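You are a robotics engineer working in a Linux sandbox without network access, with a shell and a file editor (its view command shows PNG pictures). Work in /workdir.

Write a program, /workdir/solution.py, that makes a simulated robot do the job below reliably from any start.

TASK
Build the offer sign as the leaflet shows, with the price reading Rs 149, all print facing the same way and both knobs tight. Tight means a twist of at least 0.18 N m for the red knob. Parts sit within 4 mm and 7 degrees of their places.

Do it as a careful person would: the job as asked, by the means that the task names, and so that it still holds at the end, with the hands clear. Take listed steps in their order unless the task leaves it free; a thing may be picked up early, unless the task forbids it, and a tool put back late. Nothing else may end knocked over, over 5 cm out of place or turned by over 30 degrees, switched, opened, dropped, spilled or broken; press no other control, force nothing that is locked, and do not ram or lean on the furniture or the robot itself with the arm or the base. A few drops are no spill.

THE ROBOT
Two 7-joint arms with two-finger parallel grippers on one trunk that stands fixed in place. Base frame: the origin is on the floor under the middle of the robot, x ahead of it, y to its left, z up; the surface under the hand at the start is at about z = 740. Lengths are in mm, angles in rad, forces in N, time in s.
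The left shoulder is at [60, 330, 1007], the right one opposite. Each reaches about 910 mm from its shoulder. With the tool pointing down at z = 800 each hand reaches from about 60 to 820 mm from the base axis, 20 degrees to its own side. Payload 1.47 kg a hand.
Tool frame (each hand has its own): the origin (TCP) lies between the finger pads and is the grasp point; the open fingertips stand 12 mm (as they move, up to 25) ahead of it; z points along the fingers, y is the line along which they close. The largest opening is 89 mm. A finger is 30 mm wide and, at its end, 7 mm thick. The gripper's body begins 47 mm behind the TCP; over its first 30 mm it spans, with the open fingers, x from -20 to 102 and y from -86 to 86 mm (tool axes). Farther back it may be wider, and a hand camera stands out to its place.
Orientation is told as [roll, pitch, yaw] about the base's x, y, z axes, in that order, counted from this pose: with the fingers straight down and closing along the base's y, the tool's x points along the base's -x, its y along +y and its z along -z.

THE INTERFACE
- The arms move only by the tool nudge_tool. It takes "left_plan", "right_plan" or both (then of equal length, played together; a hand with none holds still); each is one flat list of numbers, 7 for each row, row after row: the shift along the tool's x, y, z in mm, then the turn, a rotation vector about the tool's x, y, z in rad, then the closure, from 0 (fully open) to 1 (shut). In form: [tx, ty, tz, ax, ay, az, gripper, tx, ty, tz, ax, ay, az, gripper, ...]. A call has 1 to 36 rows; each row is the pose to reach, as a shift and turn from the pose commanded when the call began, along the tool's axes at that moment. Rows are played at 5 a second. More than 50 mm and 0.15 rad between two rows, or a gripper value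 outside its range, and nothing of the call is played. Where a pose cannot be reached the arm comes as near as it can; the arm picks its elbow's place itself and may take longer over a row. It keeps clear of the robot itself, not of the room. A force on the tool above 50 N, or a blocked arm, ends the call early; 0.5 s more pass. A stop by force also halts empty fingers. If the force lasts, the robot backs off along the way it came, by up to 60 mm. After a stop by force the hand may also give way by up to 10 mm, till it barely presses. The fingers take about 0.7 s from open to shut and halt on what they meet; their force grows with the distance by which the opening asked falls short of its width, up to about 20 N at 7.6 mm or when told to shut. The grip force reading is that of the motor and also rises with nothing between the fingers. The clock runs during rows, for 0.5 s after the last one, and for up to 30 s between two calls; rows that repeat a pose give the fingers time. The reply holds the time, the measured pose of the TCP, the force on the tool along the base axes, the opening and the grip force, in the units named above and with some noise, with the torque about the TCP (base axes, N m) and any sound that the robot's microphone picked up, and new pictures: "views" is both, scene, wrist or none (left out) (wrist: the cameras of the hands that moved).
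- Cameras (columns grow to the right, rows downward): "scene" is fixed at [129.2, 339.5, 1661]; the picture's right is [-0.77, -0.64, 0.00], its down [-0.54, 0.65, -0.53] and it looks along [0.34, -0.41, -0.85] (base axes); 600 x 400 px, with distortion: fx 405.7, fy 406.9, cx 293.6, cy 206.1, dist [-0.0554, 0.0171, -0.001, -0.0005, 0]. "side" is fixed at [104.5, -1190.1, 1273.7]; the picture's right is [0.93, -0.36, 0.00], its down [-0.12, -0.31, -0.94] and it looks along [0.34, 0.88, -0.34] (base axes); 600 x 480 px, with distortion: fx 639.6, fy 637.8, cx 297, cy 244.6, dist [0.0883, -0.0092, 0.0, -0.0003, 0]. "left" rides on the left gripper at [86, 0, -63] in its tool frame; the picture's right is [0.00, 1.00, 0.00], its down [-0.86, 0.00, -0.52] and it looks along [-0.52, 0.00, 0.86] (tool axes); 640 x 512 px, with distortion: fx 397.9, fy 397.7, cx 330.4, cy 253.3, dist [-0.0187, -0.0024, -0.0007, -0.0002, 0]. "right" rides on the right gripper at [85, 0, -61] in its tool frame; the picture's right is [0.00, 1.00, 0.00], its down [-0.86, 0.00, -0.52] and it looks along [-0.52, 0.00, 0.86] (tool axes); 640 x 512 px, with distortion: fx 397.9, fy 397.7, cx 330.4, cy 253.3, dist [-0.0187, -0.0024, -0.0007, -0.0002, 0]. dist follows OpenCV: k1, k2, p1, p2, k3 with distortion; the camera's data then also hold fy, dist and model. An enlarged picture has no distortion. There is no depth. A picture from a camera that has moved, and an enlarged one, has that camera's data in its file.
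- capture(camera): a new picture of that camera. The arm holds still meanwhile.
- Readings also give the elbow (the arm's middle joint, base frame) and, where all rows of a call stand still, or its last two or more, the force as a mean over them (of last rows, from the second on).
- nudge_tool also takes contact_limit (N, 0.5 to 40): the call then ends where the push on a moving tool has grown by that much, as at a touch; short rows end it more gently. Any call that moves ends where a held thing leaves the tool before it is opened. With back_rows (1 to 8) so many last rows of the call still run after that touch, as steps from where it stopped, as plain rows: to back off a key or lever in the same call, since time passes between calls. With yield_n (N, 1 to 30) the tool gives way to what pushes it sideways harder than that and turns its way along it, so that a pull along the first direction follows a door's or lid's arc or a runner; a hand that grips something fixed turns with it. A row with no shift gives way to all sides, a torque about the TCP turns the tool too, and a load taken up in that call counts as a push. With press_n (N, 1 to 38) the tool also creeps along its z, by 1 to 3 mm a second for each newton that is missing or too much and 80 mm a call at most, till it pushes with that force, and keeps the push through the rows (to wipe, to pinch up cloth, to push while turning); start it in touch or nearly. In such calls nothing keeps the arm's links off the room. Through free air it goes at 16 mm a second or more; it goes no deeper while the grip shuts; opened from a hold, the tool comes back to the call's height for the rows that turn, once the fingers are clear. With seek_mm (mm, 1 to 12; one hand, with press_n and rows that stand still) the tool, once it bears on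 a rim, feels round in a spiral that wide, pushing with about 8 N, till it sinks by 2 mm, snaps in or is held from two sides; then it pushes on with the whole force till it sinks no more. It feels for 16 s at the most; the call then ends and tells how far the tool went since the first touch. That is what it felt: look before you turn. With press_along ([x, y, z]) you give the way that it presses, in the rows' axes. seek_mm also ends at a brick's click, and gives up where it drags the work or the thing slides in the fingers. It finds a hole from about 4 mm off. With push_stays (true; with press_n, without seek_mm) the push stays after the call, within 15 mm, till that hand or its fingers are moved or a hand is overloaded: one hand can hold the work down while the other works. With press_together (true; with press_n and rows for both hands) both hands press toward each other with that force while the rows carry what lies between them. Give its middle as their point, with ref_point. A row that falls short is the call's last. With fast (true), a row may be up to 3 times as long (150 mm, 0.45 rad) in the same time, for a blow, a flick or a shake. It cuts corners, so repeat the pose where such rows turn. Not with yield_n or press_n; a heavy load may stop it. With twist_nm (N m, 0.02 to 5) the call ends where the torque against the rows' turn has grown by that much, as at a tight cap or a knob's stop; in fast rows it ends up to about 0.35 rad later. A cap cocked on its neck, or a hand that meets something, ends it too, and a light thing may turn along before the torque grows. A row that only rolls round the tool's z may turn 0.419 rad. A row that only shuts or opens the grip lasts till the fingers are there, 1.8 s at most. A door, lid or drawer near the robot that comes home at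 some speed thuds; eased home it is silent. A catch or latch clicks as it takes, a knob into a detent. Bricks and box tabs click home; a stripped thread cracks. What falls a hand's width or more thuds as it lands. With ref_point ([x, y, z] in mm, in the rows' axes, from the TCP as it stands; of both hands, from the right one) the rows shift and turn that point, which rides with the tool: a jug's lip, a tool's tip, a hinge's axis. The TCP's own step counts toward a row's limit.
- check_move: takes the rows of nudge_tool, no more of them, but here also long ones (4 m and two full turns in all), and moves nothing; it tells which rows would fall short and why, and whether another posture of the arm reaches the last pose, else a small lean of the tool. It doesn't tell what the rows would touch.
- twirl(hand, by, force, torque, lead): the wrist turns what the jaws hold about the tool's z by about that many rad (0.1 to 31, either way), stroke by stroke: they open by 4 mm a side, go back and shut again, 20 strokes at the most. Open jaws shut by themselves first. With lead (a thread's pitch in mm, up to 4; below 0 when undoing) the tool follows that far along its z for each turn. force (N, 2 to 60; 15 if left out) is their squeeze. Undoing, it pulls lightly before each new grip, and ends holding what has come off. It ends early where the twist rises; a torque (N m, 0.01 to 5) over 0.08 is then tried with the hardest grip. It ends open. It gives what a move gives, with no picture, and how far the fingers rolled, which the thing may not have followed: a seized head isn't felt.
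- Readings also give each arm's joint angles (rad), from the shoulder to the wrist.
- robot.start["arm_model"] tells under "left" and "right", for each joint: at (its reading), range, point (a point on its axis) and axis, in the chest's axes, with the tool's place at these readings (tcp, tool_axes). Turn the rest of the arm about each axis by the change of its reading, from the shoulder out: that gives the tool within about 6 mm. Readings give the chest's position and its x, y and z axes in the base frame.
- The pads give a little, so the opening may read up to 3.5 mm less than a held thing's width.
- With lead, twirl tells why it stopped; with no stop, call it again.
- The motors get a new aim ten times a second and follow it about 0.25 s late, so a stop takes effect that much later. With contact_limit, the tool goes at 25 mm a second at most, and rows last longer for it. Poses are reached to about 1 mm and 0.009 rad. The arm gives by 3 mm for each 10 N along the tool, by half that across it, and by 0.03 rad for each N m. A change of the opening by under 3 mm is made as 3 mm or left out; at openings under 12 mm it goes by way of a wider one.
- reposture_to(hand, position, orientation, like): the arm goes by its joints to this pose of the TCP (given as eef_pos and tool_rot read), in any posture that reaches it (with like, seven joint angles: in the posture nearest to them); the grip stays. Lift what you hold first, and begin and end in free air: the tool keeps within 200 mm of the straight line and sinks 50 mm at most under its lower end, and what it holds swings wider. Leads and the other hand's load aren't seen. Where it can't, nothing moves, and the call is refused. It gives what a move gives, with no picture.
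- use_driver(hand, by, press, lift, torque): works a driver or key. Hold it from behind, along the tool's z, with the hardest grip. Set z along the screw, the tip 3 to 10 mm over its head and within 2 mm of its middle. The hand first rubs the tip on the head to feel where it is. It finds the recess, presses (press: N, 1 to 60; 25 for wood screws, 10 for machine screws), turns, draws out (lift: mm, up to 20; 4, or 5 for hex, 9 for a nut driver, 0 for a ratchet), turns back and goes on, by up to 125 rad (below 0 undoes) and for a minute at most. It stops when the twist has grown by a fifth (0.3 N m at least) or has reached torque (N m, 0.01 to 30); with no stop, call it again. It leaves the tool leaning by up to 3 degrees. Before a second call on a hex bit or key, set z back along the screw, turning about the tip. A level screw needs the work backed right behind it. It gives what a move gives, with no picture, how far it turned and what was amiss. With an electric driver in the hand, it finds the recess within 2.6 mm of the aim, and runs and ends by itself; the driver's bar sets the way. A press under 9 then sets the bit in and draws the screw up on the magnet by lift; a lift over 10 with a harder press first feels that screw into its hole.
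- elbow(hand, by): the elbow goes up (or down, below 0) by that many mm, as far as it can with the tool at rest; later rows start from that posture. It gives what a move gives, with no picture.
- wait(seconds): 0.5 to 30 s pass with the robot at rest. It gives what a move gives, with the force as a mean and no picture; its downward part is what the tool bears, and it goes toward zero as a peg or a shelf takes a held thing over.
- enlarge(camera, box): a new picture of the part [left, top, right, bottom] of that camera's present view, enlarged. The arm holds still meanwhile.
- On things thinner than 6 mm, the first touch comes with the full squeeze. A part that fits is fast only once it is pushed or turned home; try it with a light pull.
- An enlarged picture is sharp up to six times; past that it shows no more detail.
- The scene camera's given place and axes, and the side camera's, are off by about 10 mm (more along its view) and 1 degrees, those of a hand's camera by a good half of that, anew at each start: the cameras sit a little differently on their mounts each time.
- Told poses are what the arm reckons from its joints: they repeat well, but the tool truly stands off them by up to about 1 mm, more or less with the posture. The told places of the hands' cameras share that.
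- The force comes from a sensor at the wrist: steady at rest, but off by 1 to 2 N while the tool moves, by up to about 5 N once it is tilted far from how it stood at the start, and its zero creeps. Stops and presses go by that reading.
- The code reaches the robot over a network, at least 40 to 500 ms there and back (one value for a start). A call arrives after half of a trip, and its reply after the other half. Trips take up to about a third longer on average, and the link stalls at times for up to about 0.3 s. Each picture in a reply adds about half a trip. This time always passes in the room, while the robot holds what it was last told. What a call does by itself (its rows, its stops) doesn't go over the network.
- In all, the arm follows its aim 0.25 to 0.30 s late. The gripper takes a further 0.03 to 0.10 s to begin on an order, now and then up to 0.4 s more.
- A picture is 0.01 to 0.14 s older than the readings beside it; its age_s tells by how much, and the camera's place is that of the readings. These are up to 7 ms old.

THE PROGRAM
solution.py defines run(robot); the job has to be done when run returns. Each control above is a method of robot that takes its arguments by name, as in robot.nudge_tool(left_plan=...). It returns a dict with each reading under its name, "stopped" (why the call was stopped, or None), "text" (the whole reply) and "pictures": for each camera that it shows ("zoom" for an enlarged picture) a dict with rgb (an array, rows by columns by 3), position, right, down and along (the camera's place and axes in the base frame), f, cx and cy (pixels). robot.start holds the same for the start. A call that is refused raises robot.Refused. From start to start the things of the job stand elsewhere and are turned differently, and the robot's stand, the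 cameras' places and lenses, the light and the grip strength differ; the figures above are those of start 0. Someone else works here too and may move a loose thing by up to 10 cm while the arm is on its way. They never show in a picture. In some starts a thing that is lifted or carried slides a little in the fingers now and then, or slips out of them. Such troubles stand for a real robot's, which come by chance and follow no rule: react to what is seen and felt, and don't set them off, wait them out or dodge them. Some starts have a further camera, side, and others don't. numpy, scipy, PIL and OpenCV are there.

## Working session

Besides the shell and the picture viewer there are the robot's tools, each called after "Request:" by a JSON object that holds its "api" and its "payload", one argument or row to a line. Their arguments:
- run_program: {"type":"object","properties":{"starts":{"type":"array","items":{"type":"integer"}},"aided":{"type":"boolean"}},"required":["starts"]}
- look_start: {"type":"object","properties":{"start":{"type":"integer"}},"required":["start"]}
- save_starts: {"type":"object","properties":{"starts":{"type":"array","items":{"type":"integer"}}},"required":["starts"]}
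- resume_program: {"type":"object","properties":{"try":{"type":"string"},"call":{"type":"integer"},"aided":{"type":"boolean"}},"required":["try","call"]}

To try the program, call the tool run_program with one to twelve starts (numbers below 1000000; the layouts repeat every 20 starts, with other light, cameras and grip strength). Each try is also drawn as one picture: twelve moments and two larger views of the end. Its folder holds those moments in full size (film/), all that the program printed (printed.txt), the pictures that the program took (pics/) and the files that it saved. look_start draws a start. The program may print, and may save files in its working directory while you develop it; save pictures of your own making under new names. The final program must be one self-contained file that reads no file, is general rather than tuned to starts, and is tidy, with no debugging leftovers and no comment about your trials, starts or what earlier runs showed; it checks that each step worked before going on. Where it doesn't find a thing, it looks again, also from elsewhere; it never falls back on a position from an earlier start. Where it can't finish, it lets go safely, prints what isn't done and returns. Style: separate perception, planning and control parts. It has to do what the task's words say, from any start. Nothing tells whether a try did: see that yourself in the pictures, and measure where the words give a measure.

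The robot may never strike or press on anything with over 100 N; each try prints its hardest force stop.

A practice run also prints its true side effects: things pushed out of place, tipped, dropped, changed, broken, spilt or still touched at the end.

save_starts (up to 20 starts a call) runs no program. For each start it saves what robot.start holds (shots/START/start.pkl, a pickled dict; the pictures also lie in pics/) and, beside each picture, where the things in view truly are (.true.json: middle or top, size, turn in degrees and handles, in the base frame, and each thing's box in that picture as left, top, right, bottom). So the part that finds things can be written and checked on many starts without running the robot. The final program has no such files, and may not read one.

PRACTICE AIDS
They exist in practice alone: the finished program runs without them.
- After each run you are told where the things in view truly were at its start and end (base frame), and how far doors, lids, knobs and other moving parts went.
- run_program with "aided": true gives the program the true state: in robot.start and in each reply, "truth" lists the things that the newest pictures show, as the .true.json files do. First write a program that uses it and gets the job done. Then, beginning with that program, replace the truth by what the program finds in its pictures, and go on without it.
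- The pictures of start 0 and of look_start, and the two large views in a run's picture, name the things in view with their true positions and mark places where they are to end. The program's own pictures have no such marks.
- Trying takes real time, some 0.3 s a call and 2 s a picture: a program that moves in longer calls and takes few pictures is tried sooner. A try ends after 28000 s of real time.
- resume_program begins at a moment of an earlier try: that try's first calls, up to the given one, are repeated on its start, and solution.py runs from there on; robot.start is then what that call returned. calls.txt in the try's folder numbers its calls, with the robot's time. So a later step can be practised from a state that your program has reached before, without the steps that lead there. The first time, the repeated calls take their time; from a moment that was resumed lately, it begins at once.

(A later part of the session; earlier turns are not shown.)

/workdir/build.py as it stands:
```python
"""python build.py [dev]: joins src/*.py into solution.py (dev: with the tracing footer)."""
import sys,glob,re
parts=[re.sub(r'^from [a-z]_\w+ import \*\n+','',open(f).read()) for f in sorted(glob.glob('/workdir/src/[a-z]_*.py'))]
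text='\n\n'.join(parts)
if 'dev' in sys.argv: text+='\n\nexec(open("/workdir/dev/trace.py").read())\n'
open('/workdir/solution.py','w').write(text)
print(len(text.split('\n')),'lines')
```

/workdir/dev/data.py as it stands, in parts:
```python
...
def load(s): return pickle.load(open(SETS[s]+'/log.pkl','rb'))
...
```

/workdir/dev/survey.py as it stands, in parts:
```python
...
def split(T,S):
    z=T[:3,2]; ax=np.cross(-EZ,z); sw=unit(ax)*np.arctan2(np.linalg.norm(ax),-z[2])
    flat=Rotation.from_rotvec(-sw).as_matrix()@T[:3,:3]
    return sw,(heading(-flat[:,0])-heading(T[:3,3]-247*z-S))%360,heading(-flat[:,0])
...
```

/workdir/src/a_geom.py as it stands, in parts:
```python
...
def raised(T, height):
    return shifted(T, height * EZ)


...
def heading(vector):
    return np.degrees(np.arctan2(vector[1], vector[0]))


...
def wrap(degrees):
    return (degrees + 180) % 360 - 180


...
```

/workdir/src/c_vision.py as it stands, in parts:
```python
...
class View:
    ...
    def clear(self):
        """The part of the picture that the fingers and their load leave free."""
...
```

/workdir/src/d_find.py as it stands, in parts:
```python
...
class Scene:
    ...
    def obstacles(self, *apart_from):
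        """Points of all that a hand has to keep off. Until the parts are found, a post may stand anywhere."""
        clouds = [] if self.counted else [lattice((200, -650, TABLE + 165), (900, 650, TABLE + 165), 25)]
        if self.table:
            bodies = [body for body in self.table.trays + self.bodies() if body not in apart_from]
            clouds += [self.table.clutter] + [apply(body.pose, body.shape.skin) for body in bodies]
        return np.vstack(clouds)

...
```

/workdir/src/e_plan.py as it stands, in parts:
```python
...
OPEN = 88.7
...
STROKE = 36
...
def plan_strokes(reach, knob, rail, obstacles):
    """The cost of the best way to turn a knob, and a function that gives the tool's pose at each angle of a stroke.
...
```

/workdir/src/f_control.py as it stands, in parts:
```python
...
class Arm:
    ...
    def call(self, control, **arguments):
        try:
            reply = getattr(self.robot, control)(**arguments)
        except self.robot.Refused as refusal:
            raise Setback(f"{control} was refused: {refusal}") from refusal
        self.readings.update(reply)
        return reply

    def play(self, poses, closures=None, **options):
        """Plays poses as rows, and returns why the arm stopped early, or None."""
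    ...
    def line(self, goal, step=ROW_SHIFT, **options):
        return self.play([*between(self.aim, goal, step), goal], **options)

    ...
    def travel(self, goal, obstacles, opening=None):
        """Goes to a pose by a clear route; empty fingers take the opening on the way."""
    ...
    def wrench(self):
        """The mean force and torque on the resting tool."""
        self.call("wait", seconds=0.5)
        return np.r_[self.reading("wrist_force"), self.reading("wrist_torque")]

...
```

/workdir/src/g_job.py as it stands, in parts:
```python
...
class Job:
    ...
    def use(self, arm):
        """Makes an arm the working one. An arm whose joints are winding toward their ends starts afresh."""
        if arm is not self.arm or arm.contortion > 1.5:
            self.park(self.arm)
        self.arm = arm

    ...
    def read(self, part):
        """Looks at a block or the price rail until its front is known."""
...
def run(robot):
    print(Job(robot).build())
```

```bash
cd /workdir; sed -n 154,174p runs/036_start82/trace.txt | cut -c1-170; sed -n 212,270p runs/036_start82/trace.txt | cut -c1-120 | awk 'NR%2==1'; cat dev/patch_knob.txt | head -30
```

```text
  441 #263 p52 install 9 price rail [61.9,0,6]
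  441 #263 p52  pick 9@[508.1, -137.2, 780.8] y-91 l3 G([0, 0, 66] a[0.0, 0.0, -1.0] w20)
  446 #266 p53   follow 9 s0.58 c1.00 [0.59 0.53 0.71 0.59] [52 88 62 47] d [-0.1  0.1 -0.1] [ 0.  -0.4 -0.5]
  446 #266 p53   follow 9 s0.49 c1.00 [0.59] [47] d [-0.   0.1 -0.1] [-0.3  0.1 -0.7]
  451 #269 p53   = wrench [-0.3, 0.9, 0.0, -0.14, -0.04, -0.01] at [506.1, -137.0, 814.4] w44.5
  452 #270 p53   = set_fingers 0 -> 20.0 22.1N
  455 #272 p53   = wrench [-0.1, 0.8, -0.5, -0.12, -0.01, -0.02] at [505.6, -136.1, 832.5] w20.0
  458 #275 p54   follow 9 s0.80 c1.00 [0.92] [67] d [ 0.6 -0.1 -0.6] [-0.2 -0.7 -0.1]
  458 #275 p54  insert price rail@[547.4, 52.6, 814.7] y-62 l0 [61.9, 0.0, 6.0]
  462 #278 p55   follow 9 s0.76 c1.00 [0.88] [67] d [ 0.4 -0.1 -0.2] [ 0.  -0.2 -0. ]
  462 #278 p55   follow foot s0.89 c1.00 [0.97] [110] d [-0.   0.3  0.1] [ 0.  -0.  -0.1]
  462 #278 p55   follow price rail s0.72 c1.00 [1.] [26] d [ 0.2 -0.   0. ] [-0. -0. -0.]
  468 #282 p56   follow 9 s0.70 c1.00 [0.89] [35] d [ 0.1  0.  -0.3] [ 0.   0.2 -0.1]
  468 #282 p56   follow foot s0.87 c1.00 [0.97] [87] d [-0.3 -0.1  0. ] [-0. -0. -0.]
  468 #282 p56   follow price rail s0.00 c1.00 [0.] [0] d [-0.  0.  0.] [-0. -0.  0.]
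  470 #284 p56   = wrench [-0.1, 0.9, -0.3, -0.12, -0.02, -0.01] at [577.6, -3.2, 893.8] w20.0
  473 #286 p56   = wrench [0.1, 0.7, -0.4, -0.11, 0.01, -0.01] at [577.4, -3.3, 884.2] w20.0
  475 #288 p56   = set_fingers 44 -> 43.9 0.0N
  475 #288 p56  confirm 9@[576.4, -2.0, 845.6] y-62 l0
  482 #294 p58   follow foot s0.90 c1.00 [0.94 0.93] [110 118] d [ 0.1 -0.6  0.1] [ 0. -0.  0.]
  482 #294 p58   follow 9 s0.77 c1.00 [1.   0.81] [24 59] d [ 0.4  0.1 -0.2] [-1.  -0.3  0.1]
  567 #351 p68 tighten knob@[501.2, 141.5, 911.2] y-62 l0 top rail@[548.1, 53.2, 900.0] y-62 l0
  580 #357 p68  = wrench [0.9, 0.7, -0.3, -0.11, -0.19, 0.02] at [502.3, 149.7, 930.7] w28.1
  594 #363 p68  = wrench [0.1, 0.2, -0.3, -0.14, -0.08, 0.0] at [502.3, 149.7, 930.5] w28.1
  609 #369 p68  = wrench [0.2, 0.5, -0.4, -0.13, -0.09, 0.02] at [502.2, 149.7, 930.7] w28.1
  623 #375 p68  = wrench [-0.1, 1.0, 2.6, -0.16, -0.1, 0.02] at [502.2, 149.5, 931.2] w28.1
  638 #381 p68  = wrench [0.9, 0.5, -0.3, -0.08, -0.19, 0.0] at [502.2, 149.8, 931.1] w28.1
  652 #387 p68  = wrench [0.1, 0.5, -0.3, -0.11, -0.05, 0.0] at [502.5, 150.0, 930.4] w28.1
  667 #393 p68  = wrench [0.2, 0.1, -0.1, -0.14, -0.13, 0.0] at [502.5, 149.7, 930.5] w28.1
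  682 #399 p68  = wrench [0.3, 0.5, -0.3, -0.19, -0.11, 0.01] at [502.2, 150.4, 930.5] w28.1
  699 #405 p68  = wrench [0.8, 0.4, -0.2, -0.13, -0.22, 0.02] at [502.4, 150.1, 930.6] w27.6
  716 #411 p68  = wrench [0.5, 0.6, -0.3, -0.15, -0.13, 0.02] at [502.0, 150.2, 930.4] w27.6
  741 #417 p68  = wrench [0.2, 0.5, -0.3, -0.15, -0.05, -0.01] at [502.4, 150.2, 930.4] w27.6
  775 #423 p68  = wrench [0.0, 0.6, -0.2, -0.17, -0.05, 0.01] at [502.1, 150.3, 930.6] w26.8
  876 #429 p68  = wrench [0.5, 0.7, -0.3, -0.16, -0.15, 0.01] at [502.0, 149.8, 930.5] w26.8
  892 #435 p68  = wrench [0.4, 0.8, -0.3, -0.21, -0.13, 0.0] at [502.4, 150.3, 931.0] w26.5
  907 #441 p68  = wrench [0.8, 0.4, -0.4, -0.15, -0.16, 0.02] at [501.8, 150.3, 930.0] w26.8
  919 #446 p68  >> nudge_tool {'twist_nm': 0.12} stopped in row 5 (right hand): the torque grew by the amount asked; the
  926 #451 p68  = wrench [-0.3, 0.6, -0.3, -0.13, 0.0, 0.16] at [494.3, 145.5, 930.4] w27.6
  929 #455 p68  = wrench [-0.4, 1.2, -0.4, -0.12, -0.07, 0.16] at [494.4, 146.1, 930.2] w27.6
  933 #459 p68  = wrench [-0.2, -0.1, -0.5, -0.13, -0.07, 0.18] at [495.3, 146.9, 930.2] w28.1
  937 #463 p68  = wrench [0.0, 0.7, -0.4, -0.15, 0.0, 0.15] at [495.9, 146.9, 930.2] w28.1
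  941 #467 p68  = wrench [-0.2, 1.0, -0.2, -0.15, -0.04, 0.08] at [496.4, 148.0, 930.3] w27.6
  944 #471 p68  = wrench [0.0, 1.0, -0.3, -0.14, -0.04, 0.09] at [497.6, 148.3, 930.4] w26.8
  948 #475 p68  = wrench [-0.9, 0.9, -0.4, -0.14, 0.03, 0.2] at [498.1, 148.7, 930.5] w26.8
  952 #479 p68  = wrench [-0.2, 0.6, -0.1, -0.17, -0.06, 0.25] at [498.7, 149.1, 930.3] w26.8
  956 #483 p68  = wrench [-0.8, 0.5, -0.2, -0.14, -0.01, 0.22] at [499.9, 149.6, 930.4] w27.6
  962 #488 p68  = wrench [-0.8, 1.0, -0.2, -0.19, 0.03, 0.05] at [494.0, 145.4, 930.5] w27.3
  966 #492 p68  = wrench [-0.5, 1.9, -0.3, -0.11, -0.04, 0.13] at [493.9, 145.8, 930.5] w26.8
  970 #496 p68  = wrench [0.3, 1.6, -0.3, -0.17, -0.02, 0.28] at [494.3, 146.5, 930.5] w27.3
  972 #498 p68 install knob top rail [100.0,0,16.2]
arm=self.arm; rail=[b for b in self.scene.fitted if b.kind=='top rail'][0]
for knob in [b for b in self.scene.fitted if b.kind=='knob'][::-1]:
    _,tool_at=plan_strokes(arm.reach,knob,rail,self.scene.obstacles(knob,rail))
    arm.travel(raised(tool_at(0),30),self.scene.obstacles(),38); arm.line(tool_at(0),contact_limit=6); rest=arm.wrench(); arm.set_fingers(0); out=[round(arm.opening,1)]
    for a in [0,2,4,6,8,10,12,14,16,18,20,24,28,32]:
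        arm.play([tool_at(a)]); p=arm.wrench()-rest; out.append(round(float(p[5]+np.cross(arm.tool[:3,3]-knob.middle,p[:3])[2]/1000),2))
    print('loosen',out); out=[]
    for a in range(28,-37,-4):
        arm.play([tool_at(a)]); p=arm.wrench()-rest; out.append(round(float(p[5]+np.cross(arm.tool[:3,3]-knob.middle,p[:3])[2]/1000),2))
    print('tighten',out); arm.set_fingers(36); self.back_off()
raise KeyboardInterrupt
```

```bash
cd /workdir; python - <<'E'
import pickle,numpy as np
np.set_printoptions(suppress=True,linewidth=200,precision=2)
s,L=pickle.load(open('/workdir/runs/036_start82/rec.pkl','rb'))
for i in list(range(352,358))+list(range(396,440)):
    n,k,q=L[i]
    if n=='nudge_tool': print(i+1,q['clock'],len(k['right_plan'])//7,np.array(q['right_joint angles']),np.round(q['right_elbow']),q['right_eef_pos'])
print([ (j['range']) for j in s['arm_model']['right']['joints']] if 'joints' in s['arm_model']['right'] else s['arm_model']['right']['range'])
E
```

```text
353 572.9 2 [ 0.22  0.98  1.16  1.16 -0.86  1.49 -0.83] [ 298. -228. 1154.] [497.2, 148.3, 930.6]
355 576.6 8 [ 0.18  1.01  1.25  1.19 -0.93  1.52 -1.43] [ 304. -236. 1149.] [493.9, 145.2, 931.0]
356 579.2 9 [ 0.25  0.96  1.1   1.12 -0.83  1.48 -0.24] [ 294. -221. 1155.] [502.5, 149.6, 930.7]
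358 583.8 12 [ 0.18  1.01  1.25  1.18 -0.94  1.52 -1.44] [ 304. -234. 1148.] [494.2, 145.3, 931.0]
397 678.8 12 [ 0.18  1.02  1.26  1.18 -0.95  1.53 -1.43] [ 305. -234. 1146.] [494.1, 145.3, 930.7]
398 681.3 9 [ 0.26  0.95  1.08  1.13 -0.81  1.47 -0.25] [ 292. -220. 1157.] [502.2, 150.4, 930.5]
400 686.5 12 [ 0.18  1.03  1.27  1.18 -0.96  1.53 -1.42] [ 306. -235. 1146.] [493.8, 145.9, 930.9]
401 688.9 9 [ 0.26  0.95  1.09  1.13 -0.82  1.48 -0.24] [ 293. -220. 1156.] [502.4, 150.0, 930.5]
403 693.6 12 [ 0.18  1.03  1.28  1.18 -0.96  1.54 -1.43] [ 306. -235. 1145.] [493.9, 145.3, 930.7]
404 698.2 9 [ 0.26  0.96  1.09  1.12 -0.82  1.48 -0.24] [ 293. -220. 1156.] [502.4, 150.1, 930.6]
406 703.0 12 [ 0.17  1.03  1.28  1.18 -0.96  1.54 -1.43] [ 306. -236. 1145.] [494.0, 145.6, 931.2]
407 706.0 9 [ 0.26  0.96  1.1   1.12 -0.82  1.48 -0.24] [ 294. -221. 1156.] [502.1, 150.1, 930.8]
409 712.1 12 [ 0.18  1.03  1.27  1.18 -0.96  1.53 -1.42] [ 306. -235. 1145.] [493.3, 145.8, 930.7]
410 715.0 9 [ 0.25  0.95  1.09  1.13 -0.82  1.47 -0.24] [ 293. -222. 1157.] [501.9, 150.2, 930.4]
412 720.2 12 [ 0.17  1.03  1.28  1.19 -0.96  1.53 -1.42] [ 306. -236. 1145.] [493.3, 145.4, 931.0]
413 724.3 9 [ 0.25  0.95  1.09  1.13 -0.82  1.48 -0.24] [ 293. -221. 1157.] [501.7, 150.4, 930.9]
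415 729.7 12 [ 0.18  1.03  1.27  1.18 -0.95  1.53 -1.43] [ 306. -235. 1146.] [493.2, 145.7, 930.6]
416 739.7 9 [ 0.26  0.95  1.08  1.13 -0.81  1.47 -0.24] [ 293. -221. 1157.] [502.4, 150.3, 930.4]
418 745.0 12 [ 0.17  1.02  1.26  1.19 -0.95  1.52 -1.43] [ 305. -236. 1147.] [493.1, 145.6, 930.5]
419 748.9 9 [ 0.25  0.97  1.12  1.12 -0.84  1.49 -0.23] [ 295. -221. 1153.] [502.1, 150.5, 930.4]
421 764.8 12 [ 0.18  1.02  1.26  1.18 -0.95  1.53 -1.43] [ 305. -235. 1147.] [493.4, 146.0, 930.5]
422 773.6 9 [ 0.25  0.97  1.11  1.13 -0.83  1.49 -0.23] [ 295. -222. 1154.] [502.1, 150.3, 930.6]
424 790.6 12 [ 0.18  1.02  1.26  1.19 -0.94  1.52 -1.43] [ 305. -235. 1147.] [493.4, 145.7, 930.4]
425 808.4 9 [ 0.25  0.96  1.11  1.12 -0.83  1.49 -0.24] [ 295. -221. 1154.] [502.3, 150.6, 930.3]
427 837.3 12 [ 0.18  1.02  1.26  1.18 -0.94  1.53 -1.44] [ 305. -234. 1147.] [493.6, 146.1, 930.7]
428 869.7 9 [ 0.25  0.96  1.11  1.13 -0.84  1.49 -0.23] [ 295. -222. 1155.] [501.9, 149.9, 930.5]
430 880.5 12 [ 0.18  1.02  1.26  1.17 -0.94  1.53 -1.43] [ 305. -234. 1146.] [494.1, 145.6, 930.8]
431 883.4 9 [ 0.26  0.97  1.11  1.12 -0.84  1.49 -0.23] [ 295. -220. 1154.] [502.7, 150.5, 930.5]
433 888.2 12 [ 0.18  1.02  1.26  1.18 -0.94  1.53 -1.43] [ 305. -235. 1147.] [493.3, 146.1, 931.4]
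434 891.0 9 [ 0.25  0.96  1.1   1.13 -0.83  1.49 -0.23] [ 294. -221. 1155.] [502.2, 150.4, 931.0]
436 895.7 12 [ 0.18  1.01  1.25  1.18 -0.94  1.52 -1.44] [ 304. -234. 1148.] [493.8, 146.2, 930.9]
437 898.2 9 [ 0.25  0.96  1.11  1.13 -0.84  1.48 -0.23] [ 295. -222. 1155.] [502.2, 150.2, 930.7]
439 903.0 12 [ 0.18  1.02  1.25  1.18 -0.94  1.53 -1.44] [ 305. -233. 1147.] [493.7, 146.0, 930.4]
440 905.8 9 [ 0.25  0.96  1.11  1.13 -0.83  1.48 -0.23] [ 294. -222. 1155.] [501.7, 150.4, 930.0]
[[-3.05433, 3.05433], [-2.02458, 2.05949], [-3.05433, 3.05433], [-0.05236, 3.15905], [-3.05433, 3.05433], [-1.65806, 3.10669], [-3.05433, 3.05433]]
```

```bash
cd /workdir; cat > dev/gaps.py <<'E'
import pickle,sys,glob,numpy as np
for d in sys.argv[1:]:
    s,L=pickle.load(open(d+'/rec.pkl','rb'))
    t=0;out=[];w=[]
    for i,(n,k,q) in enumerate(L):
        if 'clock' not in q: continue
        dt=q['clock']-t; t=q['clock']
        if 'twist_nm' in k:
            w.append(dt)
            if dt>3.6: out.append((i+1,round(t),round(dt,1)))
        if 'thud' in q['text']: out.append(('THUD',i+1,round(t)))
    print(d,len(w),np.round(np.median(w),1) if w else '',out[:12])
E
python dev/gaps.py runs/032_start7* runs/036_*[0-689] runs/036_start97 2>&1 | cut -c1-260; free -m; sed -n 420,430p runs/036_start82/calls.txt | cut -c1-150
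```

```text
runs/032_start71 62 2.5 [(529, 948, 3.7)]
runs/032_start72 61 2.5 []
runs/032_start73 62 2.5 [(364, 613, 3.6), (376, 645, 3.7)]
runs/032_start74 62 2.7 [('THUD', 387, 744)]
runs/032_start75 0  []
runs/032_start76 0  []
runs/032_start77 0  []
runs/032_start78 62 2.6 []
runs/032_start79 62 2.9 [(497, 923, 3.7), (503, 940, 3.9)]
runs/036_start81 62 2.4 [(442, 787, 11.0), (445, 796, 3.6), (448, 812, 10.6), (451, 827, 10.1), (454, 848, 3.7), (457, 916, 33.2)]
runs/036_start82 62 2.4 [(404, 698, 4.6), (413, 724, 4.1), (416, 740, 10.0), (419, 749, 3.9), (422, 774, 8.8), (425, 808, 17.8), (428, 870, 32.4)]
runs/036_start83 61 2.5 [(433, 767, 4.9), (436, 777, 4.3), (445, 809, 9.6), (448, 818, 4.2), (451, 845, 7.1), (454, 888, 25.1), (457, 940, 32.5)]
runs/036_start85 62 2.5 []
runs/036_start86 62 2.4 [(554, 988, 4.0)]
Traceback (most recent call last):
  File "/workdir/dev/gaps.py", line 3, in <module>
    s,L=pickle.load(open(d+'/rec.pkl','rb'))
                    ~~~~^^^^^^^^^^^^^^^^^^^
FileNotFoundError: [Errno 2] No such file or directory: 'runs/036_start90/rec.pkl'
               total        used        free      shared  buff/cache   available
Mem:            3984         380        2757          13        1078        3604
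Swap:              0           0           0
420 750.0 s wait
421 764.8 s nudge_tool
422 773.6 s nudge_tool
423 774.7 s wait
424 790.6 s nudge_tool
425 808.4 s nudge_tool
426 809.7 s wait
427 837.3 s nudge_tool
428 869.7 s nudge_tool
429 875.8 s wait
430 880.5 s nudge_tool
```

```bash
cd /workdir; cat dev/snap.py; cat dev/replay.py; ls dev/snaps; cat runs/034_start74/printed.txt | head -30 | cut -c1-220; python - <<'E'
import json,glob
f=sorted(glob.glob('/workdir/shots/*/pics/*scene.true.json'))[0]
print(open(f).read()[:700])
E
```

```text
"""snap.py run call[,call..]: saves the job's state at the top-level action that begins after that many calls"""
import sys; sys.path.insert(0,'/workdir/dev')
from replay import *
calls=[int(a) for a in sys.argv[2].split(',')]; os.makedirs('/workdir/dev/snaps',exist_ok=True); done=set()
def hook(S):
    keys={id(v):k for k,v in S.SHAPES.items()}
    class P(pickle.Pickler):
        def persistent_id(s,o):
            if isinstance(o,S.View): o.tones={}
            return 'robot' if isinstance(o,S._Rec) else keys.get(id(o))
    for name in ('install','tighten_last','draw_foot_near'):
        def w(self,*a,fn=getattr(S.Job,name),name=name):
            n=len(S._LOG)
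            if n in calls and n not in done:
                done.add(n); self.arm.readings['pictures']={}; f='/workdir/dev/snaps/%.1f.pkl'%S._ST['clock']
                P(open(f,'wb')).dump((name,{k:v for k,v in self.__dict__.items() if not callable(v)})); print(sys.argv[1],n,name,f)
            return fn(self,*a)
        setattr(S.Job,name,w)
replay(sys.argv[1],max(calls),old=True,hook=hook)
"""replay(run, upto, old): runs the current src (or the run's own sol.py) against recorded replies; returns the module."""
import os,sys,pickle,glob,re,cv2,numpy as np
os.environ['REPLAY']='1'
class End(BaseException): pass
def load_ns(text=None):
    text=text or '\n\n'.join(re.sub(r'^from [a-z]_\w+ import \*\n+','',open(f).read()) for f in sorted(glob.glob('/workdir/src/[a-z]_*.py')))+'\n\nexec(open("/workdir/dev/trace.py").read())\n'
    name='sol_%d'%os.getpid(); open('/tmp/%s.py'%name,'w').write(text); sys.dont_write_bytecode=True
    sys.path.insert(0,'/tmp'); sys.modules.pop(name,None); import importlib; importlib.invalidate_caches(); S=__import__(name); os.remove('/tmp/%s.py'%name); return S
def replay(d,upto=10**9,S=None,old=False,hook=None):
    if not os.path.isdir(d): d=sorted(glob.glob('/workdir/runs/*'+d))[-1]
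    start,log=pickle.load(open(d+'/rec.pkl','rb')); S=S or load_ns(old and open(d+'/sol.py').read())
    if hook: hook(S)
    class R:
        class Refused(Exception): pass
        i=0
        def __getattr__(s,n):
            def c(**k):
                if s.i>=min(upto,len(log)): raise End
                m,_,q=log[s.i]; s.i+=1
                if m!=n: print('diverged at',s.i,m,n); raise End
                return {**q,'pictures':{a:{**p,'rgb':cv2.imdecode(p['rgb'],1)} for a,p in q['pictures'].items()}}
            return c
    r=R(); r.start=start; S.job=S.Job(S._Rec(r))
    try: S.job.build()
    except End: pass
    except S.Unfinished as e: print('unfinished',e)
    return S
def load_snap(clock,S=None):
    S=S or load_ns(); u=S._Unp(open('/workdir/dev/snaps/%s.pkl'%clock,'rb')); u.robot=None
    where,state=u.load(); job=S.Job.__new__(S.Job); job.__dict__.update(state); return S,job
1246.2.pkl
1268.7.pkl
217.4.pkl
447.0.pkl
624.1.pkl
735.9 ([('four', [544.0, 0.0, 846.0], -64.0, 0)], [])
754.1 ([('four', [544.0, 1.0, 846.0], -65.0, 0)], [])
strokes
{"time_s": 0.0, "things": [{"name": "sign foot", "centre": [439.0, -47.0, 757.0], "size": [250.0, 100.0, 34.0], "yaw": -147.0, "tilt": 0, "foot_top_z": [740.0, 774.0], "box": [280, 211, 357, 240]}, {"name": "sign post", "centre": [369.0, 179.0, 824.0], "size": [21.0, 21.0, 156.0], "yaw": -88.0, "tilt": 0, "foot_top_z": [746.0, 902.0], "box": [262, 289, 276, 316]}, {"name": "sign post", "centre": [439.0, 182.0, 824.0], "size": [21.0, 21.0, 156.0], "yaw": -88.0, "tilt": 0, "foot_top_z": [746.0, 902.0], "box": [236, 270, 252, 298]}, {"name": "red price rail", "centre": [536.0, 315.0, 761.0], "size": [226.0, 26.0, 16.0], "yaw": -170.0, "tilt": 2, "foot_top_z": [749.0, 774.0], "box": [135, 284, 2
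```

```bash
cd /workdir; grep -n -B8 -A10 "has moved" runs/036_start97/trace.txt | cut -c1-260; cat runs/033_start74/printed.txt | head -20 | cut -c1-200;  cat runs/035_start74/printed.txt | head -20 | cut -c1-200
```

```text
221-  684 #395 p76  park left
222-  689 #396 p76  pick knob@[454.7, -156.3, 754.7] y-1 l0 G([0, 0, 32] a[0.0, 0.0, -1.0] w27)
223-  694 #399 p77   follow knob s0.48 c1.00 [0.97 0.68 0.92 0.  ] [33 38 40 75] d [ 0.   0.2 -0.5] [-0.1  0.2 -0. ]
224-  694 #399 p77   follow knob s0.00 c0.00 [0.] [75] d [ 0.4 -0.1 -0. ] [-0.  0. -0.]
225-  694 #399 p77   lose knob@[454.7, -156.3, 754.7] y-1 l0
226-  694 #399 p77    search [454.7, -156.34, 754.65]
227-  694 #399 p77     park right
228-  711 #407 p79     = take_stock poster@[656.4, -204.4, 778.7] y-92 l0 s0.87 | 5@[585.0, -201.3, 781.1] y-91 l0 s0.70 | 7@[507.6, -273.5, 780.8] y-92 l0 s0.70 | knob@[451.6, -236.4, 753.6] y-3 l1 s0.82 | knob@[467.7, -119.2, 753.8] y0 l0 s0.81
229:  711 #407 p79   !! Setback the knob has moved
230-  711 #407 p79 recover
231-  714 #409 p79  = set_fingers 89 -> 88.6 0.0N
232-  715 #410 p79 install knob top rail [-100.0,0,16.2]
233-  715 #410 p79  park right
234-  722 #412 p79  pick knob@[451.6, -236.4, 753.6] y-3 l1 G([0, 0, 32] a[0.0, 0.0, -1.0] w27)
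235-  727 #415 p80   follow knob s0.87 c1.00 [0.87 0.91 0.92 0.95] [49 40 40 75] d [ 0.1 -0.1 -0.1] [0.6 0.  0.4]
236-  733 #418 p80   = wrench [-0.2, 0.1, 0.3, -0.03, -0.04, 0.02] at [452.1, -236.8, 777.6] w45.4
237-  735 #419 p80   = set_fingers 0 -> 28.1 22.0N
238-  738 #421 p80   = wrench [-0.5, 0.1, -0.2, -0.03, -0.09, 0.01] at [451.7, -237.0, 795.8] w28.1
239-  741 #424 p81   follow knob s0.83 c1.00 [0.91] [108] d [ 0.2 -0.  -0.3] [ 0.2  0.4 -0.1]
735.9 [('one ', [527.0, 35.0, 846.0], -65.0, 0), ('four', [544.0, 0.0, 846.0], -64.0, 0), ('nine', [562.0, -38.0, 846.0], -65.0, 0)] []
740.0 [('one ', [528.0, 36.0, 846.0], -65.0, 0), ('four', [544.0, 0.0, 846.0], -64.0, 0), ('nine', [562.0, -38.0, 846.0], -65.0, 0)] []
742.7 [('one ', [527.0, 35.0, 846.0], -65.0, 0), ('four', [544.0, 0.0, 846.0], -64.0, 0), ('nine', [562.0, -38.0, 846.0], -65.0, 0)] []
744.0 [('one ', [527.0, 35.0, 846.0], -65.0, 0), ('four', [543.0, 0.0, 846.0], -68.0, 0), ('nine', [562.0, -38.0, 846.0], -65.0, 0)] []
747.9 [('one ', [527.0, 36.0, 846.0], -65.0, 0), ('four', [544.0, 0.0, 846.0], -68.0, 0), ('nine', [562.0, -38.0, 846.0], -65.0, 0)] []
750.6 [('one ', [527.0, 35.0, 846.0], -65.0, 0), ('four', [543.0, 0.0, 846.0], -68.0, 0), ('nine', [561.0, -38.0, 846.0], -65.0, 0)] []
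751.9 [('one ', [527.0, 35.0, 846.0], -65.0, 0), ('four', [543.0, 0.0, 846.0], -68.0, 0), ('nine', [561.0, -38.0, 846.0], -65.0, 0)] []
Traceback (most recent call last):
  File "solution.py", line 8, in run
    show(robot.capture(camera='scene'))
    ~~~~^^^^^^^^^^^^^^^^^^^^^^^^^^^^^^^
  File "solution.py", line 4, in show
    def show(r): print(r['clock'],[(t['name'][:4],t['centre'],t['yaw'],t['tilt']) for t in r.get('truth',[]) if t['name'].startswith(('four','one','nine'))], [l for l in r['text'].split('\n') if 'hear
                       ~^^^^^^^^^
KeyError: 'clock'
735.9 ([('four', [544.0, 0.0, 846.0], -64.0, 0)], [])
```

```bash
cd /workdir; sed -n 381,390p runs/032_start74/calls.txt; cat runs/034_start74/calls.txt | tail -12; ls runs/034_start74 runs/033_start74; python - <<'E'
import pickle,numpy as np
s,L=pickle.load(open('/workdir/runs/032_start74/rec.pkl','rb'))
for i in range(382,389):
    n,k,q=L[i]; print(i+1,n,q['clock'],{a:(len(b)//7 if 'plan' in a else b) for a,b in k.items()},[ (h,q[h+'_eef_pos'],q[h+'_gripper_width'],q[h+'_wrist_force']) for h in ('left','right')], [l for l in q['text'].split('\n') if 'thud' in l])
E
```

```text
381 728.0 s wait
382 731.9 s nudge_tool
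383 734.6 s nudge_tool
384 735.9 s wait
385 740.0 s nudge_tool
386 742.7 s nudge_tool
387 744.0 s wait
388 747.9 s nudge_tool
389 750.6 s nudge_tool
390 751.9 s wait
411 792.3 s nudge_tool
412 795.0 s nudge_tool
413 796.4 s wait
414 800.3 s nudge_tool
415 803.0 s nudge_tool
416 804.3 s wait
417 808.3 s nudge_tool
418 811.0 s nudge_tool
419 812.3 s wait
420 816.2 s nudge_tool
421 818.9 s nudge_tool
422 820.2 s wait
runs/033_start74:
calls.txt
film
film.png
pics
printed.txt
solution.py

runs/034_start74:
calls.txt
film
film.png
printed.txt
solution.py
383 nudge_tool 734.6 {'right_plan': 9, 'twist_nm': 0.12} [('left', [330.6, 480.5, 1078.8], 88.8, [0.3, -0.6, 0.7]), ('right', [494.1, 116.0, 930.2], 28.0, [1.5, 0.5, 0.6])] []
384 wait 735.9 {'seconds': 0.5} [('left', [330.6, 480.5, 1078.8], 88.8, [0.2, -0.6, 0.6]), ('right', [494.0, 115.9, 930.2], 28.0, [1.4, 0.5, 0.6])] []
385 nudge_tool 740.0 {'right_plan': 12} [('left', [330.5, 480.5, 1078.8], 88.8, [0.4, -0.5, 0.5]), ('right', [485.0, 112.3, 930.0], 28.0, [1.3, 0.2, 0.9])] []
386 nudge_tool 742.7 {'right_plan': 9, 'twist_nm': 0.12} [('left', [330.5, 480.5, 1078.8], 88.8, [0.2, -0.6, 0.6]), ('right', [493.8, 116.0, 929.8], 28.0, [1.2, 0.6, 1.2])] []
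387 wait 744.0 {'seconds': 0.5} [('left', [330.5, 480.5, 1078.8], 88.8, [0.3, -0.6, 0.6]), ('right', [493.6, 116.0, 929.8], 28.0, [1.2, 0.4, 1.3])] ['heard: thud, thud, thud']
388 nudge_tool 747.9 {'right_plan': 12} [('left', [330.5, 480.5, 1078.8], 88.8, [0.2, -0.7, 0.5]), ('right', [485.6, 112.3, 930.7], 28.0, [0.9, 0.1, 0.9])] []
389 nudge_tool 750.6 {'right_plan': 9, 'twist_nm': 0.12} [('left', [330.5, 480.5, 1078.8], 88.8, [0.2, -0.6, 0.5]), ('right', [494.0, 116.2, 930.6], 28.0, [1.2, 0.5, 0.3])] []
```

```bash
cd /workdir; cat runs/034_start74/solution.py | cut -c1-220; echo ----; cat runs/035_start74/solution.py | cut -c1-220; echo; cat runs/033_start74/solution.py | cut -c1-200; python -c "import mujoco" 2>&1 | tail -1
```

```text
import pickle
def run(robot):
    s,L=pickle.load(open('/workdir/runs/032_start74/rec.pkl','rb')); last=[None]
    def show(r):
        x=[(t['name'][:4],t['centre'],t['yaw'],t['tilt']) for t in r.get('truth',[]) if t['name'].startswith(('four'))], [l for l in r['text'].split('\n') if 'heard' in l]
        if x!=last[0]: print(r['clock'],x)
        last[0]=x
    show(robot.start)
    for k in range(20): show(robot.wait(seconds=1))
    print('strokes')
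    for n,k,q in L[384:402]:
        r=getattr(robot,n)(**k); show(r)
----
import pickle,numpy as np
def run(robot):
    s,L=pickle.load(open('/workdir/runs/032_start74/rec.pkl','rb')); last=[None]
    def show(r):
        x=[(t['name'][:4],t['centre'],t['yaw'],t['tilt']) for t in r.get('truth',[]) if t['name'].startswith(('four'))], [l for l in r['text'].split('\n') if 'heard' in l]
        if x!=last[0]: print(r['clock'],x)
        last[0]=x
    show(robot.start)
    show(robot.nudge_tool(right_plan=[0,0,0,0,0,0,0.55,0,0,0,0,0,0,0.55,0,0,-30,0,0,0,0.55]))
    for k in range(6):
        d=(-1)**k
        show(robot.nudge_tool(right_plan=sum(([0,0,0,0,0,d*0.1*j,0.55] for j in range(1,11)),[])))

import pickle
def run(robot):
    s,L=pickle.load(open('/workdir/runs/032_start74/rec.pkl','rb'))
    def show(r): print(r['clock'],[(t['name'][:4],t['centre'],t['yaw'],t['tilt']) for t in r.get('truth',[]) if t['name'].startswith(('four','one','nine'))], [l for l in r['text'].split('\n') if 'hear
    show(robot.start)
    for n,k,q in L[384:390]:
        r=getattr(robot,n)(**k); show(r)
    show(robot.capture(camera='scene'))
```

```bash
cd /workdir; /usr/bin/time -v python dev/snap.py 036_start82 159,351 2>&1 | grep -E "036_|Maximum res|Elapsed"; cat > dev/patch_strokes.txt <<'E'
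def _experiment(self,N=360):
    arm=self.arm; knob=self.scene.fitted[-1]; rail=[b for b in self.scene.fitted if b.kind=='top rail'][0]
    plans=[(*plan_strokes(a.reach,knob,rail,self.scene.obstacles(knob,rail)),a) for a in self.arms.values()]
    _,tool_at,arm=min(plans,key=lambda p:p[0]+2*(p[2] is not self.arm)); self.use(arm)
    last={}
    def show(tag):
        T={t['name'].split()[0]+t['name'].split()[1][0]:t for t in arm.readings.get('truth',[])}
        now={k:np.array([*T[k]['centre'],T[k]['yaw'],T[k]['tilt']]) for k in ('rupeep','onep','fourp','ninep','redp') if k in T}
        for k,v in now.items():
            if k not in last or np.abs(v-last[k]).max()>=2:
                print(round(arm.readings['clock']),tag,k,v.tolist(),'JUMP' if k in show.prev and np.abs(v-show.prev[k]).max()>=2 else 'drift'); last[k]=v
        show.prev=now
    show.prev={}
    def arc(end):
        start=wrap(heading(arm.aim[:3,1])-heading(tool_at(0)[:3,1]))
        return [tool_at(a) for a in np.linspace(start,end,int(abs(end-start)/8.2)+2)[1:]]
    arm.travel(raised(tool_at(0),30),self.scene.obstacles(),38); arm.call('capture',camera='scene'); arm.line(tool_at(0),contact_limit=6)
    for n in range(N):
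        s=1 if n<24 or ((n-24)//16)%2 else -1
        rows=[arm.aim,*arc(s*STROKE),tool_at(s*STROKE),tool_at(s*STROKE)]
        arm.play(rows,[1-34/OPEN]*(len(rows)-1)+[1.0]); show('%d hold'%n)
        arm.play(arc(-s*STROKE),twist_nm=0.12); show('%d turn'%n)
        arm.wrench(); show('%d wait'%n)
    last.clear(); show('end')
    raise KeyboardInterrupt
_experiment(self)
E
cp dev/patch_strokes.txt dev/patch.py; python build.py dev
```

```text
2261 lines
```

Request:
{"api": "resume_program", "payload": {
  "try": "036_start82",
  "call": 351,
  "aided": true
}}

```text
start 82: the program did not end by itself; ended at 3233 s after 1083 calls; force stops 0; side effects: none; picture: runs/037_start82/film.png
truly, at the start (base frame, mm): sign foot middle [587.0, 49.0, 757.0], turned -87.0 degrees; sign post middle [500.0, 297.0, 824.0], turned -93.0 degrees; sign post middle [570.0, 294.0, 824.0], turned -93.0 degrees; red price rail middle [462.0, 291.0, 759.0], turned -94.0 degrees; rupee price block middle [502.0, -212.0, 781.0], turned -93.0 degrees; one price block middle [581.0, -141.0, 781.0], turned -93.0 degrees; four price block middle [596.0, -313.0, 779.0], turned 177.0 degrees; nine price block middle [506.0, -137.0, 781.0], turned -93.0 degrees; black top rail middle [689.0, 245.0, 764.0], turned -88.0 degrees; offer poster middle [651.0, -217.0, 781.0], turned -93.0 degrees; red knob middle [448.0, -166.0, 754.0], turned 87.0 degrees; red knob middle [443.0, -246.0, 754.0], turned 87.0 degrees; seven price block middle [498.0, -284.0, 781.0], turned -93.0 degrees; five price block middle [577.0, -213.0, 781.0], turned -93.0 degrees; price block tray middle [542.0, -211.0, 752.0], turned -93.0 degrees
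truly, at the end (base frame, mm): sign foot middle [548.0, 52.0, 757.0], turned -62.0 degrees; sign post middle [502.0, 141.0, 830.0], turned -152.0 degrees; sign post middle [594.0, -36.0, 830.0], turned 28.0 degrees; red price rail middle [548.0, 53.0, 815.0], turned -62.0 degrees; rupee price block middle [520.0, 106.0, 846.0], turned -62.0 degrees; one price block middle [539.0, 70.0, 846.0], turned -63.0 degrees; four price block middle [557.0, 35.0, 846.0], turned -62.0 degrees; nine price block middle [577.0, -2.0, 846.0], turned -62.0 degrees; black top rail middle [548.0, 53.0, 900.0], turned -62.0 degrees; offer poster middle [654.0, -218.0, 781.0], turned -94.0 degrees; red knob middle [501.0, 142.0, 911.0], turned 28.0 degrees; red knob middle [446.0, -245.0, 754.0], turned 86.0 degrees; sign frame tray middle [574.0, 369.0, 754.0], turned -93.0 degrees; five price block middle [580.0, -213.0, 781.0], turned -94.0 degrees
582 0 hold rupeep [520.0, 106.0, 846.0, -62.0, 0.0] drift
582 0 hold onep [539.0, 70.0, 846.0, -63.0, 0.0] drift
582 0 hold fourp [557.0, 35.0, 846.0, -62.0, 0.0] drift
582 0 hold ninep [577.0, -2.0, 846.0, -62.0, 0.0] drift
582 0 hold redp [548.0, 53.0, 815.0, -62.0, 0.0] drift
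3233 end rupeep [520.0, 106.0, 846.0, -62.0, 0.0] drift
3233 end onep [539.0, 70.0, 846.0, -63.0, 0.0] drift
3233 end fourp [557.0, 35.0, 846.0, -62.0, 0.0] drift
3233 end ninep [577.0, -2.0, 846.0, -62.0, 0.0] drift
3233 end redp [548.0, 53.0, 815.0, -62.0, 0.0] drift
stopped as asked
sim 3233s cpu 4s calls 1083
```

```bash
cd /workdir; mv dev/patch.py /tmp/patch.py; python - <<'E'
import subprocess,resource
print(subprocess.run('python dev/snap.py 036_start82 159,351'.split(),capture_output=True,text=True).stdout[-400:])
print(resource.getrusage(resource.RUSAGE_CHILDREN).ru_maxrss/1e3,'MB')
E
mv /tmp/patch.py dev/patch.py; ls dev/snaps
```

```text
036_start82 159 install /workdir/dev/snaps/291.6.pkl
036_start82 351 tighten_last /workdir/dev/snaps/566.8.pkl

662.344 MB
1246.2.pkl
1268.7.pkl
217.4.pkl
291.6.pkl
447.0.pkl
566.8.pkl
624.1.pkl
```

Request:
{"api": "resume_program", "payload": {
  "try": "036_start82",
  "call": 351,
  "aided": true
}}

```text
start 82: the program did not end by itself; ended at 3250 s after 1083 calls; force stops 0; side effects: sign knob is still touched; picture: runs/038_start82/film.png
truly, at the start (base frame, mm): sign foot middle [587.0, 49.0, 757.0], turned -87.0 degrees; sign post middle [500.0, 297.0, 824.0], turned -93.0 degrees; sign post middle [570.0, 294.0, 824.0], turned -93.0 degrees; red price rail middle [462.0, 291.0, 759.0], turned -94.0 degrees; rupee price block middle [502.0, -212.0, 781.0], turned -93.0 degrees; one price block middle [581.0, -141.0, 781.0], turned -93.0 degrees; four price block middle [596.0, -313.0, 779.0], turned 177.0 degrees; nine price block middle [506.0, -137.0, 781.0], turned -93.0 degrees; black top rail middle [689.0, 245.0, 764.0], turned -88.0 degrees; offer poster middle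 [651.0, -217.0, 781.0], turned -93.0 degrees; red knob middle [448.0, -166.0, 754.0], turned 87.0 degrees; red knob middle [443.0, -246.0, 754.0], turned 87.0 degrees; seven price block middle [498.0, -284.0, 781.0], turned -93.0 degrees; five price block middle [577.0, -213.0, 781.0], turned -93.0 degrees; price block tray middle [542.0, -211.0, 752.0], turned -93.0 degrees
truly, at the end (base frame, mm): sign foot middle [548.0, 52.0, 757.0], turned -62.0 degrees; sign post middle [501.0, 141.0, 830.0], turned -148.0 degrees; sign post middle [594.0, -36.0, 830.0], turned 27.0 degrees; red price rail middle [548.0, 53.0, 815.0], turned -62.0 degrees; rupee price block middle [401.0, 14.0, 750.0], turned -32.0 degrees; one price block middle [539.0, 69.0, 846.0], turned -62.0 degrees; four price block middle [729.0, 43.0, 750.0], turned -80.0 degrees; nine price block middle [462.0, -51.0, 750.0], turned -68.0 degrees; black top rail middle [548.0, 53.0, 900.0], turned -62.0 degrees; offer poster middle [654.0, -218.0, 781.0], turned -94.0 degrees; red knob middle [501.0, 141.0, 909.0], turned -172.0 degrees; red knob middle [446.0, -245.0, 754.0], turned 86.0 degrees; sign frame tray middle [574.0, 369.0, 754.0], turned -93.0 degrees; five price block middle [580.0, -213.0, 781.0], turned -94.0 degrees; price block tray middle [546.0, -211.0, 752.0], turned -94.0 degrees
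62.0, 3.0] JUMP
2842 303 turn onep [535.0, 68.0, 846.0, -62.0, 3.0] JUMP
2842 303 turn redp [546.0, 52.0, 815.0, -62.0, 3.0] JUMP
2846 304 hold onep [541.0, 72.0, 846.0, -62.0, 3.0] JUMP
2846 304 hold redp [549.0, 54.0, 815.0, -62.0, 3.0] JUMP
2849 304 turn onep [535.0, 68.0, 846.0, -62.0, 3.0] JUMP
2849 304 turn redp [546.0, 52.0, 815.0, -62.0, 3.0] JUMP
2854 305 hold onep [541.0, 72.0, 846.0, -62.0, 3.0] JUMP
2854 305 hold redp [550.0, 54.0, 815.0, -62.0, 3.0] JUMP
2856 305 turn onep [535.0, 68.0, 846.0, -62.0, 3.0] JUMP
2856 305 turn redp [546.0, 52.0, 815.0, -62.0, 3.0] JUMP
2861 306 hold onep [541.0, 72.0, 846.0, -62.0, 3.0] JUMP
2861 306 hold redp [550.0, 54.0, 815.0, -62.0, 3.0] JUMP
2863 306 turn onep [535.0, 68.0, 846.0, -62.0, 3.0] JUMP
2863 306 turn redp [546.0, 52.0, 815.0, -62.0, 3.0] JUMP
2868 307 hold onep [541.0, 72.0, 846.0, -62.0, 3.0] JUMP
2868 307 hold redp [549.0, 54.0, 815.0, -62.0, 3.0] JUMP
2870 307 turn onep [535.0, 68.0, 846.0, -62.0, 3.0] JUMP
2870 307 turn redp [546.0, 52.0, 815.0, -62.0, 3.0] JUMP
2875 308 hold onep [542.0, 72.0, 846.0, -62.0, 3.0] JUMP
2875 308 hold redp [550.0, 54.0, 815.0, -62.0, 3.0] JUMP
2878 308 turn onep [535.0, 68.0, 846.0, -62.0, 3.0] JUMP
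2878 308 turn redp [546.0, 52.0, 815.0, -62.0, 3.0] JUMP
2882 309 hold onep [542.0, 72.0, 846.0, -62.0, 3.0] JUMP
2882 309 hold redp [550.0, 54.0, 815.0, -62.0, 3.0] JUMP
2885 309 turn onep [535.0, 68.0, 846.0, -62.0, 3.0] JUMP
2885 309 turn redp [546.0, 52.0, 815.0, -62.0, 3.0] JUMP
2889 310 hold onep [542.0, 72.0, 846.0, -62.0, 3.0] JUMP
2889 310 hold redp [549.0, 54.0, 815.0, -62.0, 3.0] JUMP
2892 310 turn onep [535.0, 68.0, 846.0, -62.0, 3.0] JUMP
2892 310 turn redp [546.0, 52.0, 815.0, -62.0, 3.0] JUMP
2897 311 hold onep [542.0, 72.0, 846.0, -62.0, 3.0] JUMP
2897 311 hold redp [550.0, 54.0, 815.0, -62.0, 3.0] JUMP
2900 311 turn onep [535.0, 68.0, 846.0, -62.0, 3.0] JUMP
2900 311 turn redp [546.0, 52.0, 815.0, -62.0, 3.0] JUMP
2906 312 turn onep [545.0, 68.0, 847.0, -62.0, 3.0] JUMP
2906 312 turn redp [552.0, 51.0, 816.0, -63.0, 3.0] JUMP
2910 313 hold onep [540.0, 68.0, 846.0, -62.0, 0.0] JUMP
2910 313 hold redp [548.0, 52.0, 815.0, -62.0, 0.0] JUMP
3250 end rupeep [401.0, 14.0, 750.0, -32.0, 90.0] drift
3250 end onep [539.0, 69.0, 846.0, -62.0, 0.0] drift
3250 end fourp [729.0, 43.0, 750.0, -80.0, 90.0] drift
3250 end ninep [462.0, -51.0, 750.0, -68.0, 90.0] drift
3250 end redp [548.0, 53.0, 815.0, -62.0, 0.0] drift
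stopped as asked
sim 3250s cpu 6s calls 1083
```

```bash
cd /workdir; wc -l runs/038_start82/printed.txt; head -40 runs/038_start82/printed.txt; grep -E "rupeep|fourp|ninep" runs/038_start82/printed.txt | awk '$7<800' | head; grep -E "heard|torque grew" runs/038_start82/trace.txt | cut -c1-110 | head -8
```

```text
490 runs/038_start82/printed.txt
576 0 hold rupeep [520.0, 106.0, 846.0, -62.0, 0.0] drift
576 0 hold onep [539.0, 70.0, 846.0, -63.0, 0.0] drift
576 0 hold fourp [557.0, 35.0, 846.0, -62.0, 0.0] drift
576 0 hold ninep [577.0, -2.0, 846.0, -62.0, 0.0] drift
576 0 hold redp [548.0, 53.0, 815.0, -62.0, 0.0] drift
629 7 turn fourp [729.0, 43.0, 750.0, -80.0, 90.0] JUMP
758 25 turn rupeep [522.0, 106.0, 846.0, -63.0, 0.0] drift
911 46 turn rupeep [520.0, 105.0, 846.0, -63.0, 0.0] drift
916 47 hold rupeep [522.0, 106.0, 846.0, -63.0, 0.0] drift
948 51 wait rupeep [520.0, 105.0, 846.0, -60.0, 0.0] JUMP
954 52 turn rupeep [519.0, 104.0, 846.0, -62.0, 0.0] JUMP
954 52 turn ninep [555.0, -12.0, 843.0, -65.0, 62.0] JUMP
956 52 wait ninep [462.0, -51.0, 750.0, -68.0, 90.0] JUMP
967 54 hold rupeep [521.0, 105.0, 846.0, -63.0, 1.0] drift
986 57 hold rupeep [519.0, 105.0, 846.0, -62.0, 0.0] JUMP
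989 57 turn rupeep [521.0, 105.0, 846.0, -63.0, 0.0] JUMP
994 58 hold rupeep [519.0, 105.0, 846.0, -62.0, 0.0] drift
996 58 turn rupeep [521.0, 105.0, 846.0, -63.0, 1.0] JUMP
1001 59 hold rupeep [519.0, 105.0, 846.0, -62.0, 0.0] JUMP
1098 72 hold rupeep [521.0, 106.0, 846.0, -62.0, 1.0] drift
1101 72 turn rupeep [519.0, 105.0, 846.0, -62.0, 0.0] JUMP
1106 73 hold rupeep [521.0, 105.0, 846.0, -62.0, 1.0] JUMP
1154 79 wait rupeep [401.0, 14.0, 750.0, -32.0, 90.0] JUMP
1188 84 hold onep [541.0, 70.0, 846.0, -62.0, 1.0] JUMP
1191 84 turn onep [539.0, 70.0, 846.0, -62.0, 0.0] JUMP
1196 85 hold onep [541.0, 71.0, 846.0, -62.0, 1.0] JUMP
1199 85 turn onep [539.0, 70.0, 846.0, -62.0, 0.0] JUMP
1204 86 hold onep [541.0, 70.0, 846.0, -62.0, 1.0] JUMP
1206 86 turn onep [539.0, 70.0, 846.0, -62.0, 0.0] JUMP
1211 87 hold onep [541.0, 70.0, 846.0, -62.0, 1.0] drift
1214 87 turn onep [539.0, 70.0, 847.0, -62.0, 0.0] JUMP
1221 88 turn onep [541.0, 70.0, 846.0, -62.0, 1.0] JUMP
1226 89 hold onep [539.0, 69.0, 846.0, -62.0, 1.0] drift
1271 95 hold onep [537.0, 69.0, 846.0, -62.0, 1.0] JUMP
1274 95 turn onep [539.0, 69.0, 846.0, -62.0, 1.0] JUMP
1278 96 hold onep [537.0, 69.0, 846.0, -62.0, 1.0] JUMP
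1281 96 turn onep [539.0, 70.0, 846.0, -62.0, 1.0] JUMP
1308 100 hold onep [537.0, 69.0, 846.0, -62.0, 1.0] JUMP
1312 100 turn onep [539.0, 69.0, 846.0, -62.0, 1.0] JUMP
1332 103 hold onep [537.0, 69.0, 846.0, -62.0, 1.0] JUMP
629 7 turn fourp [729.0, 43.0, 750.0, -80.0, 90.0] JUMP
956 52 wait ninep [462.0, -51.0, 750.0, -68.0, 90.0] JUMP
1154 79 wait rupeep [401.0, 14.0, 750.0, -32.0, 90.0] JUMP
3250 end rupeep [401.0, 14.0, 750.0, -32.0, 90.0] drift
3250 end fourp [729.0, 43.0, 750.0, -80.0, 90.0] drift
3250 end ninep [462.0, -51.0, 750.0, -68.0, 90.0] drift
```

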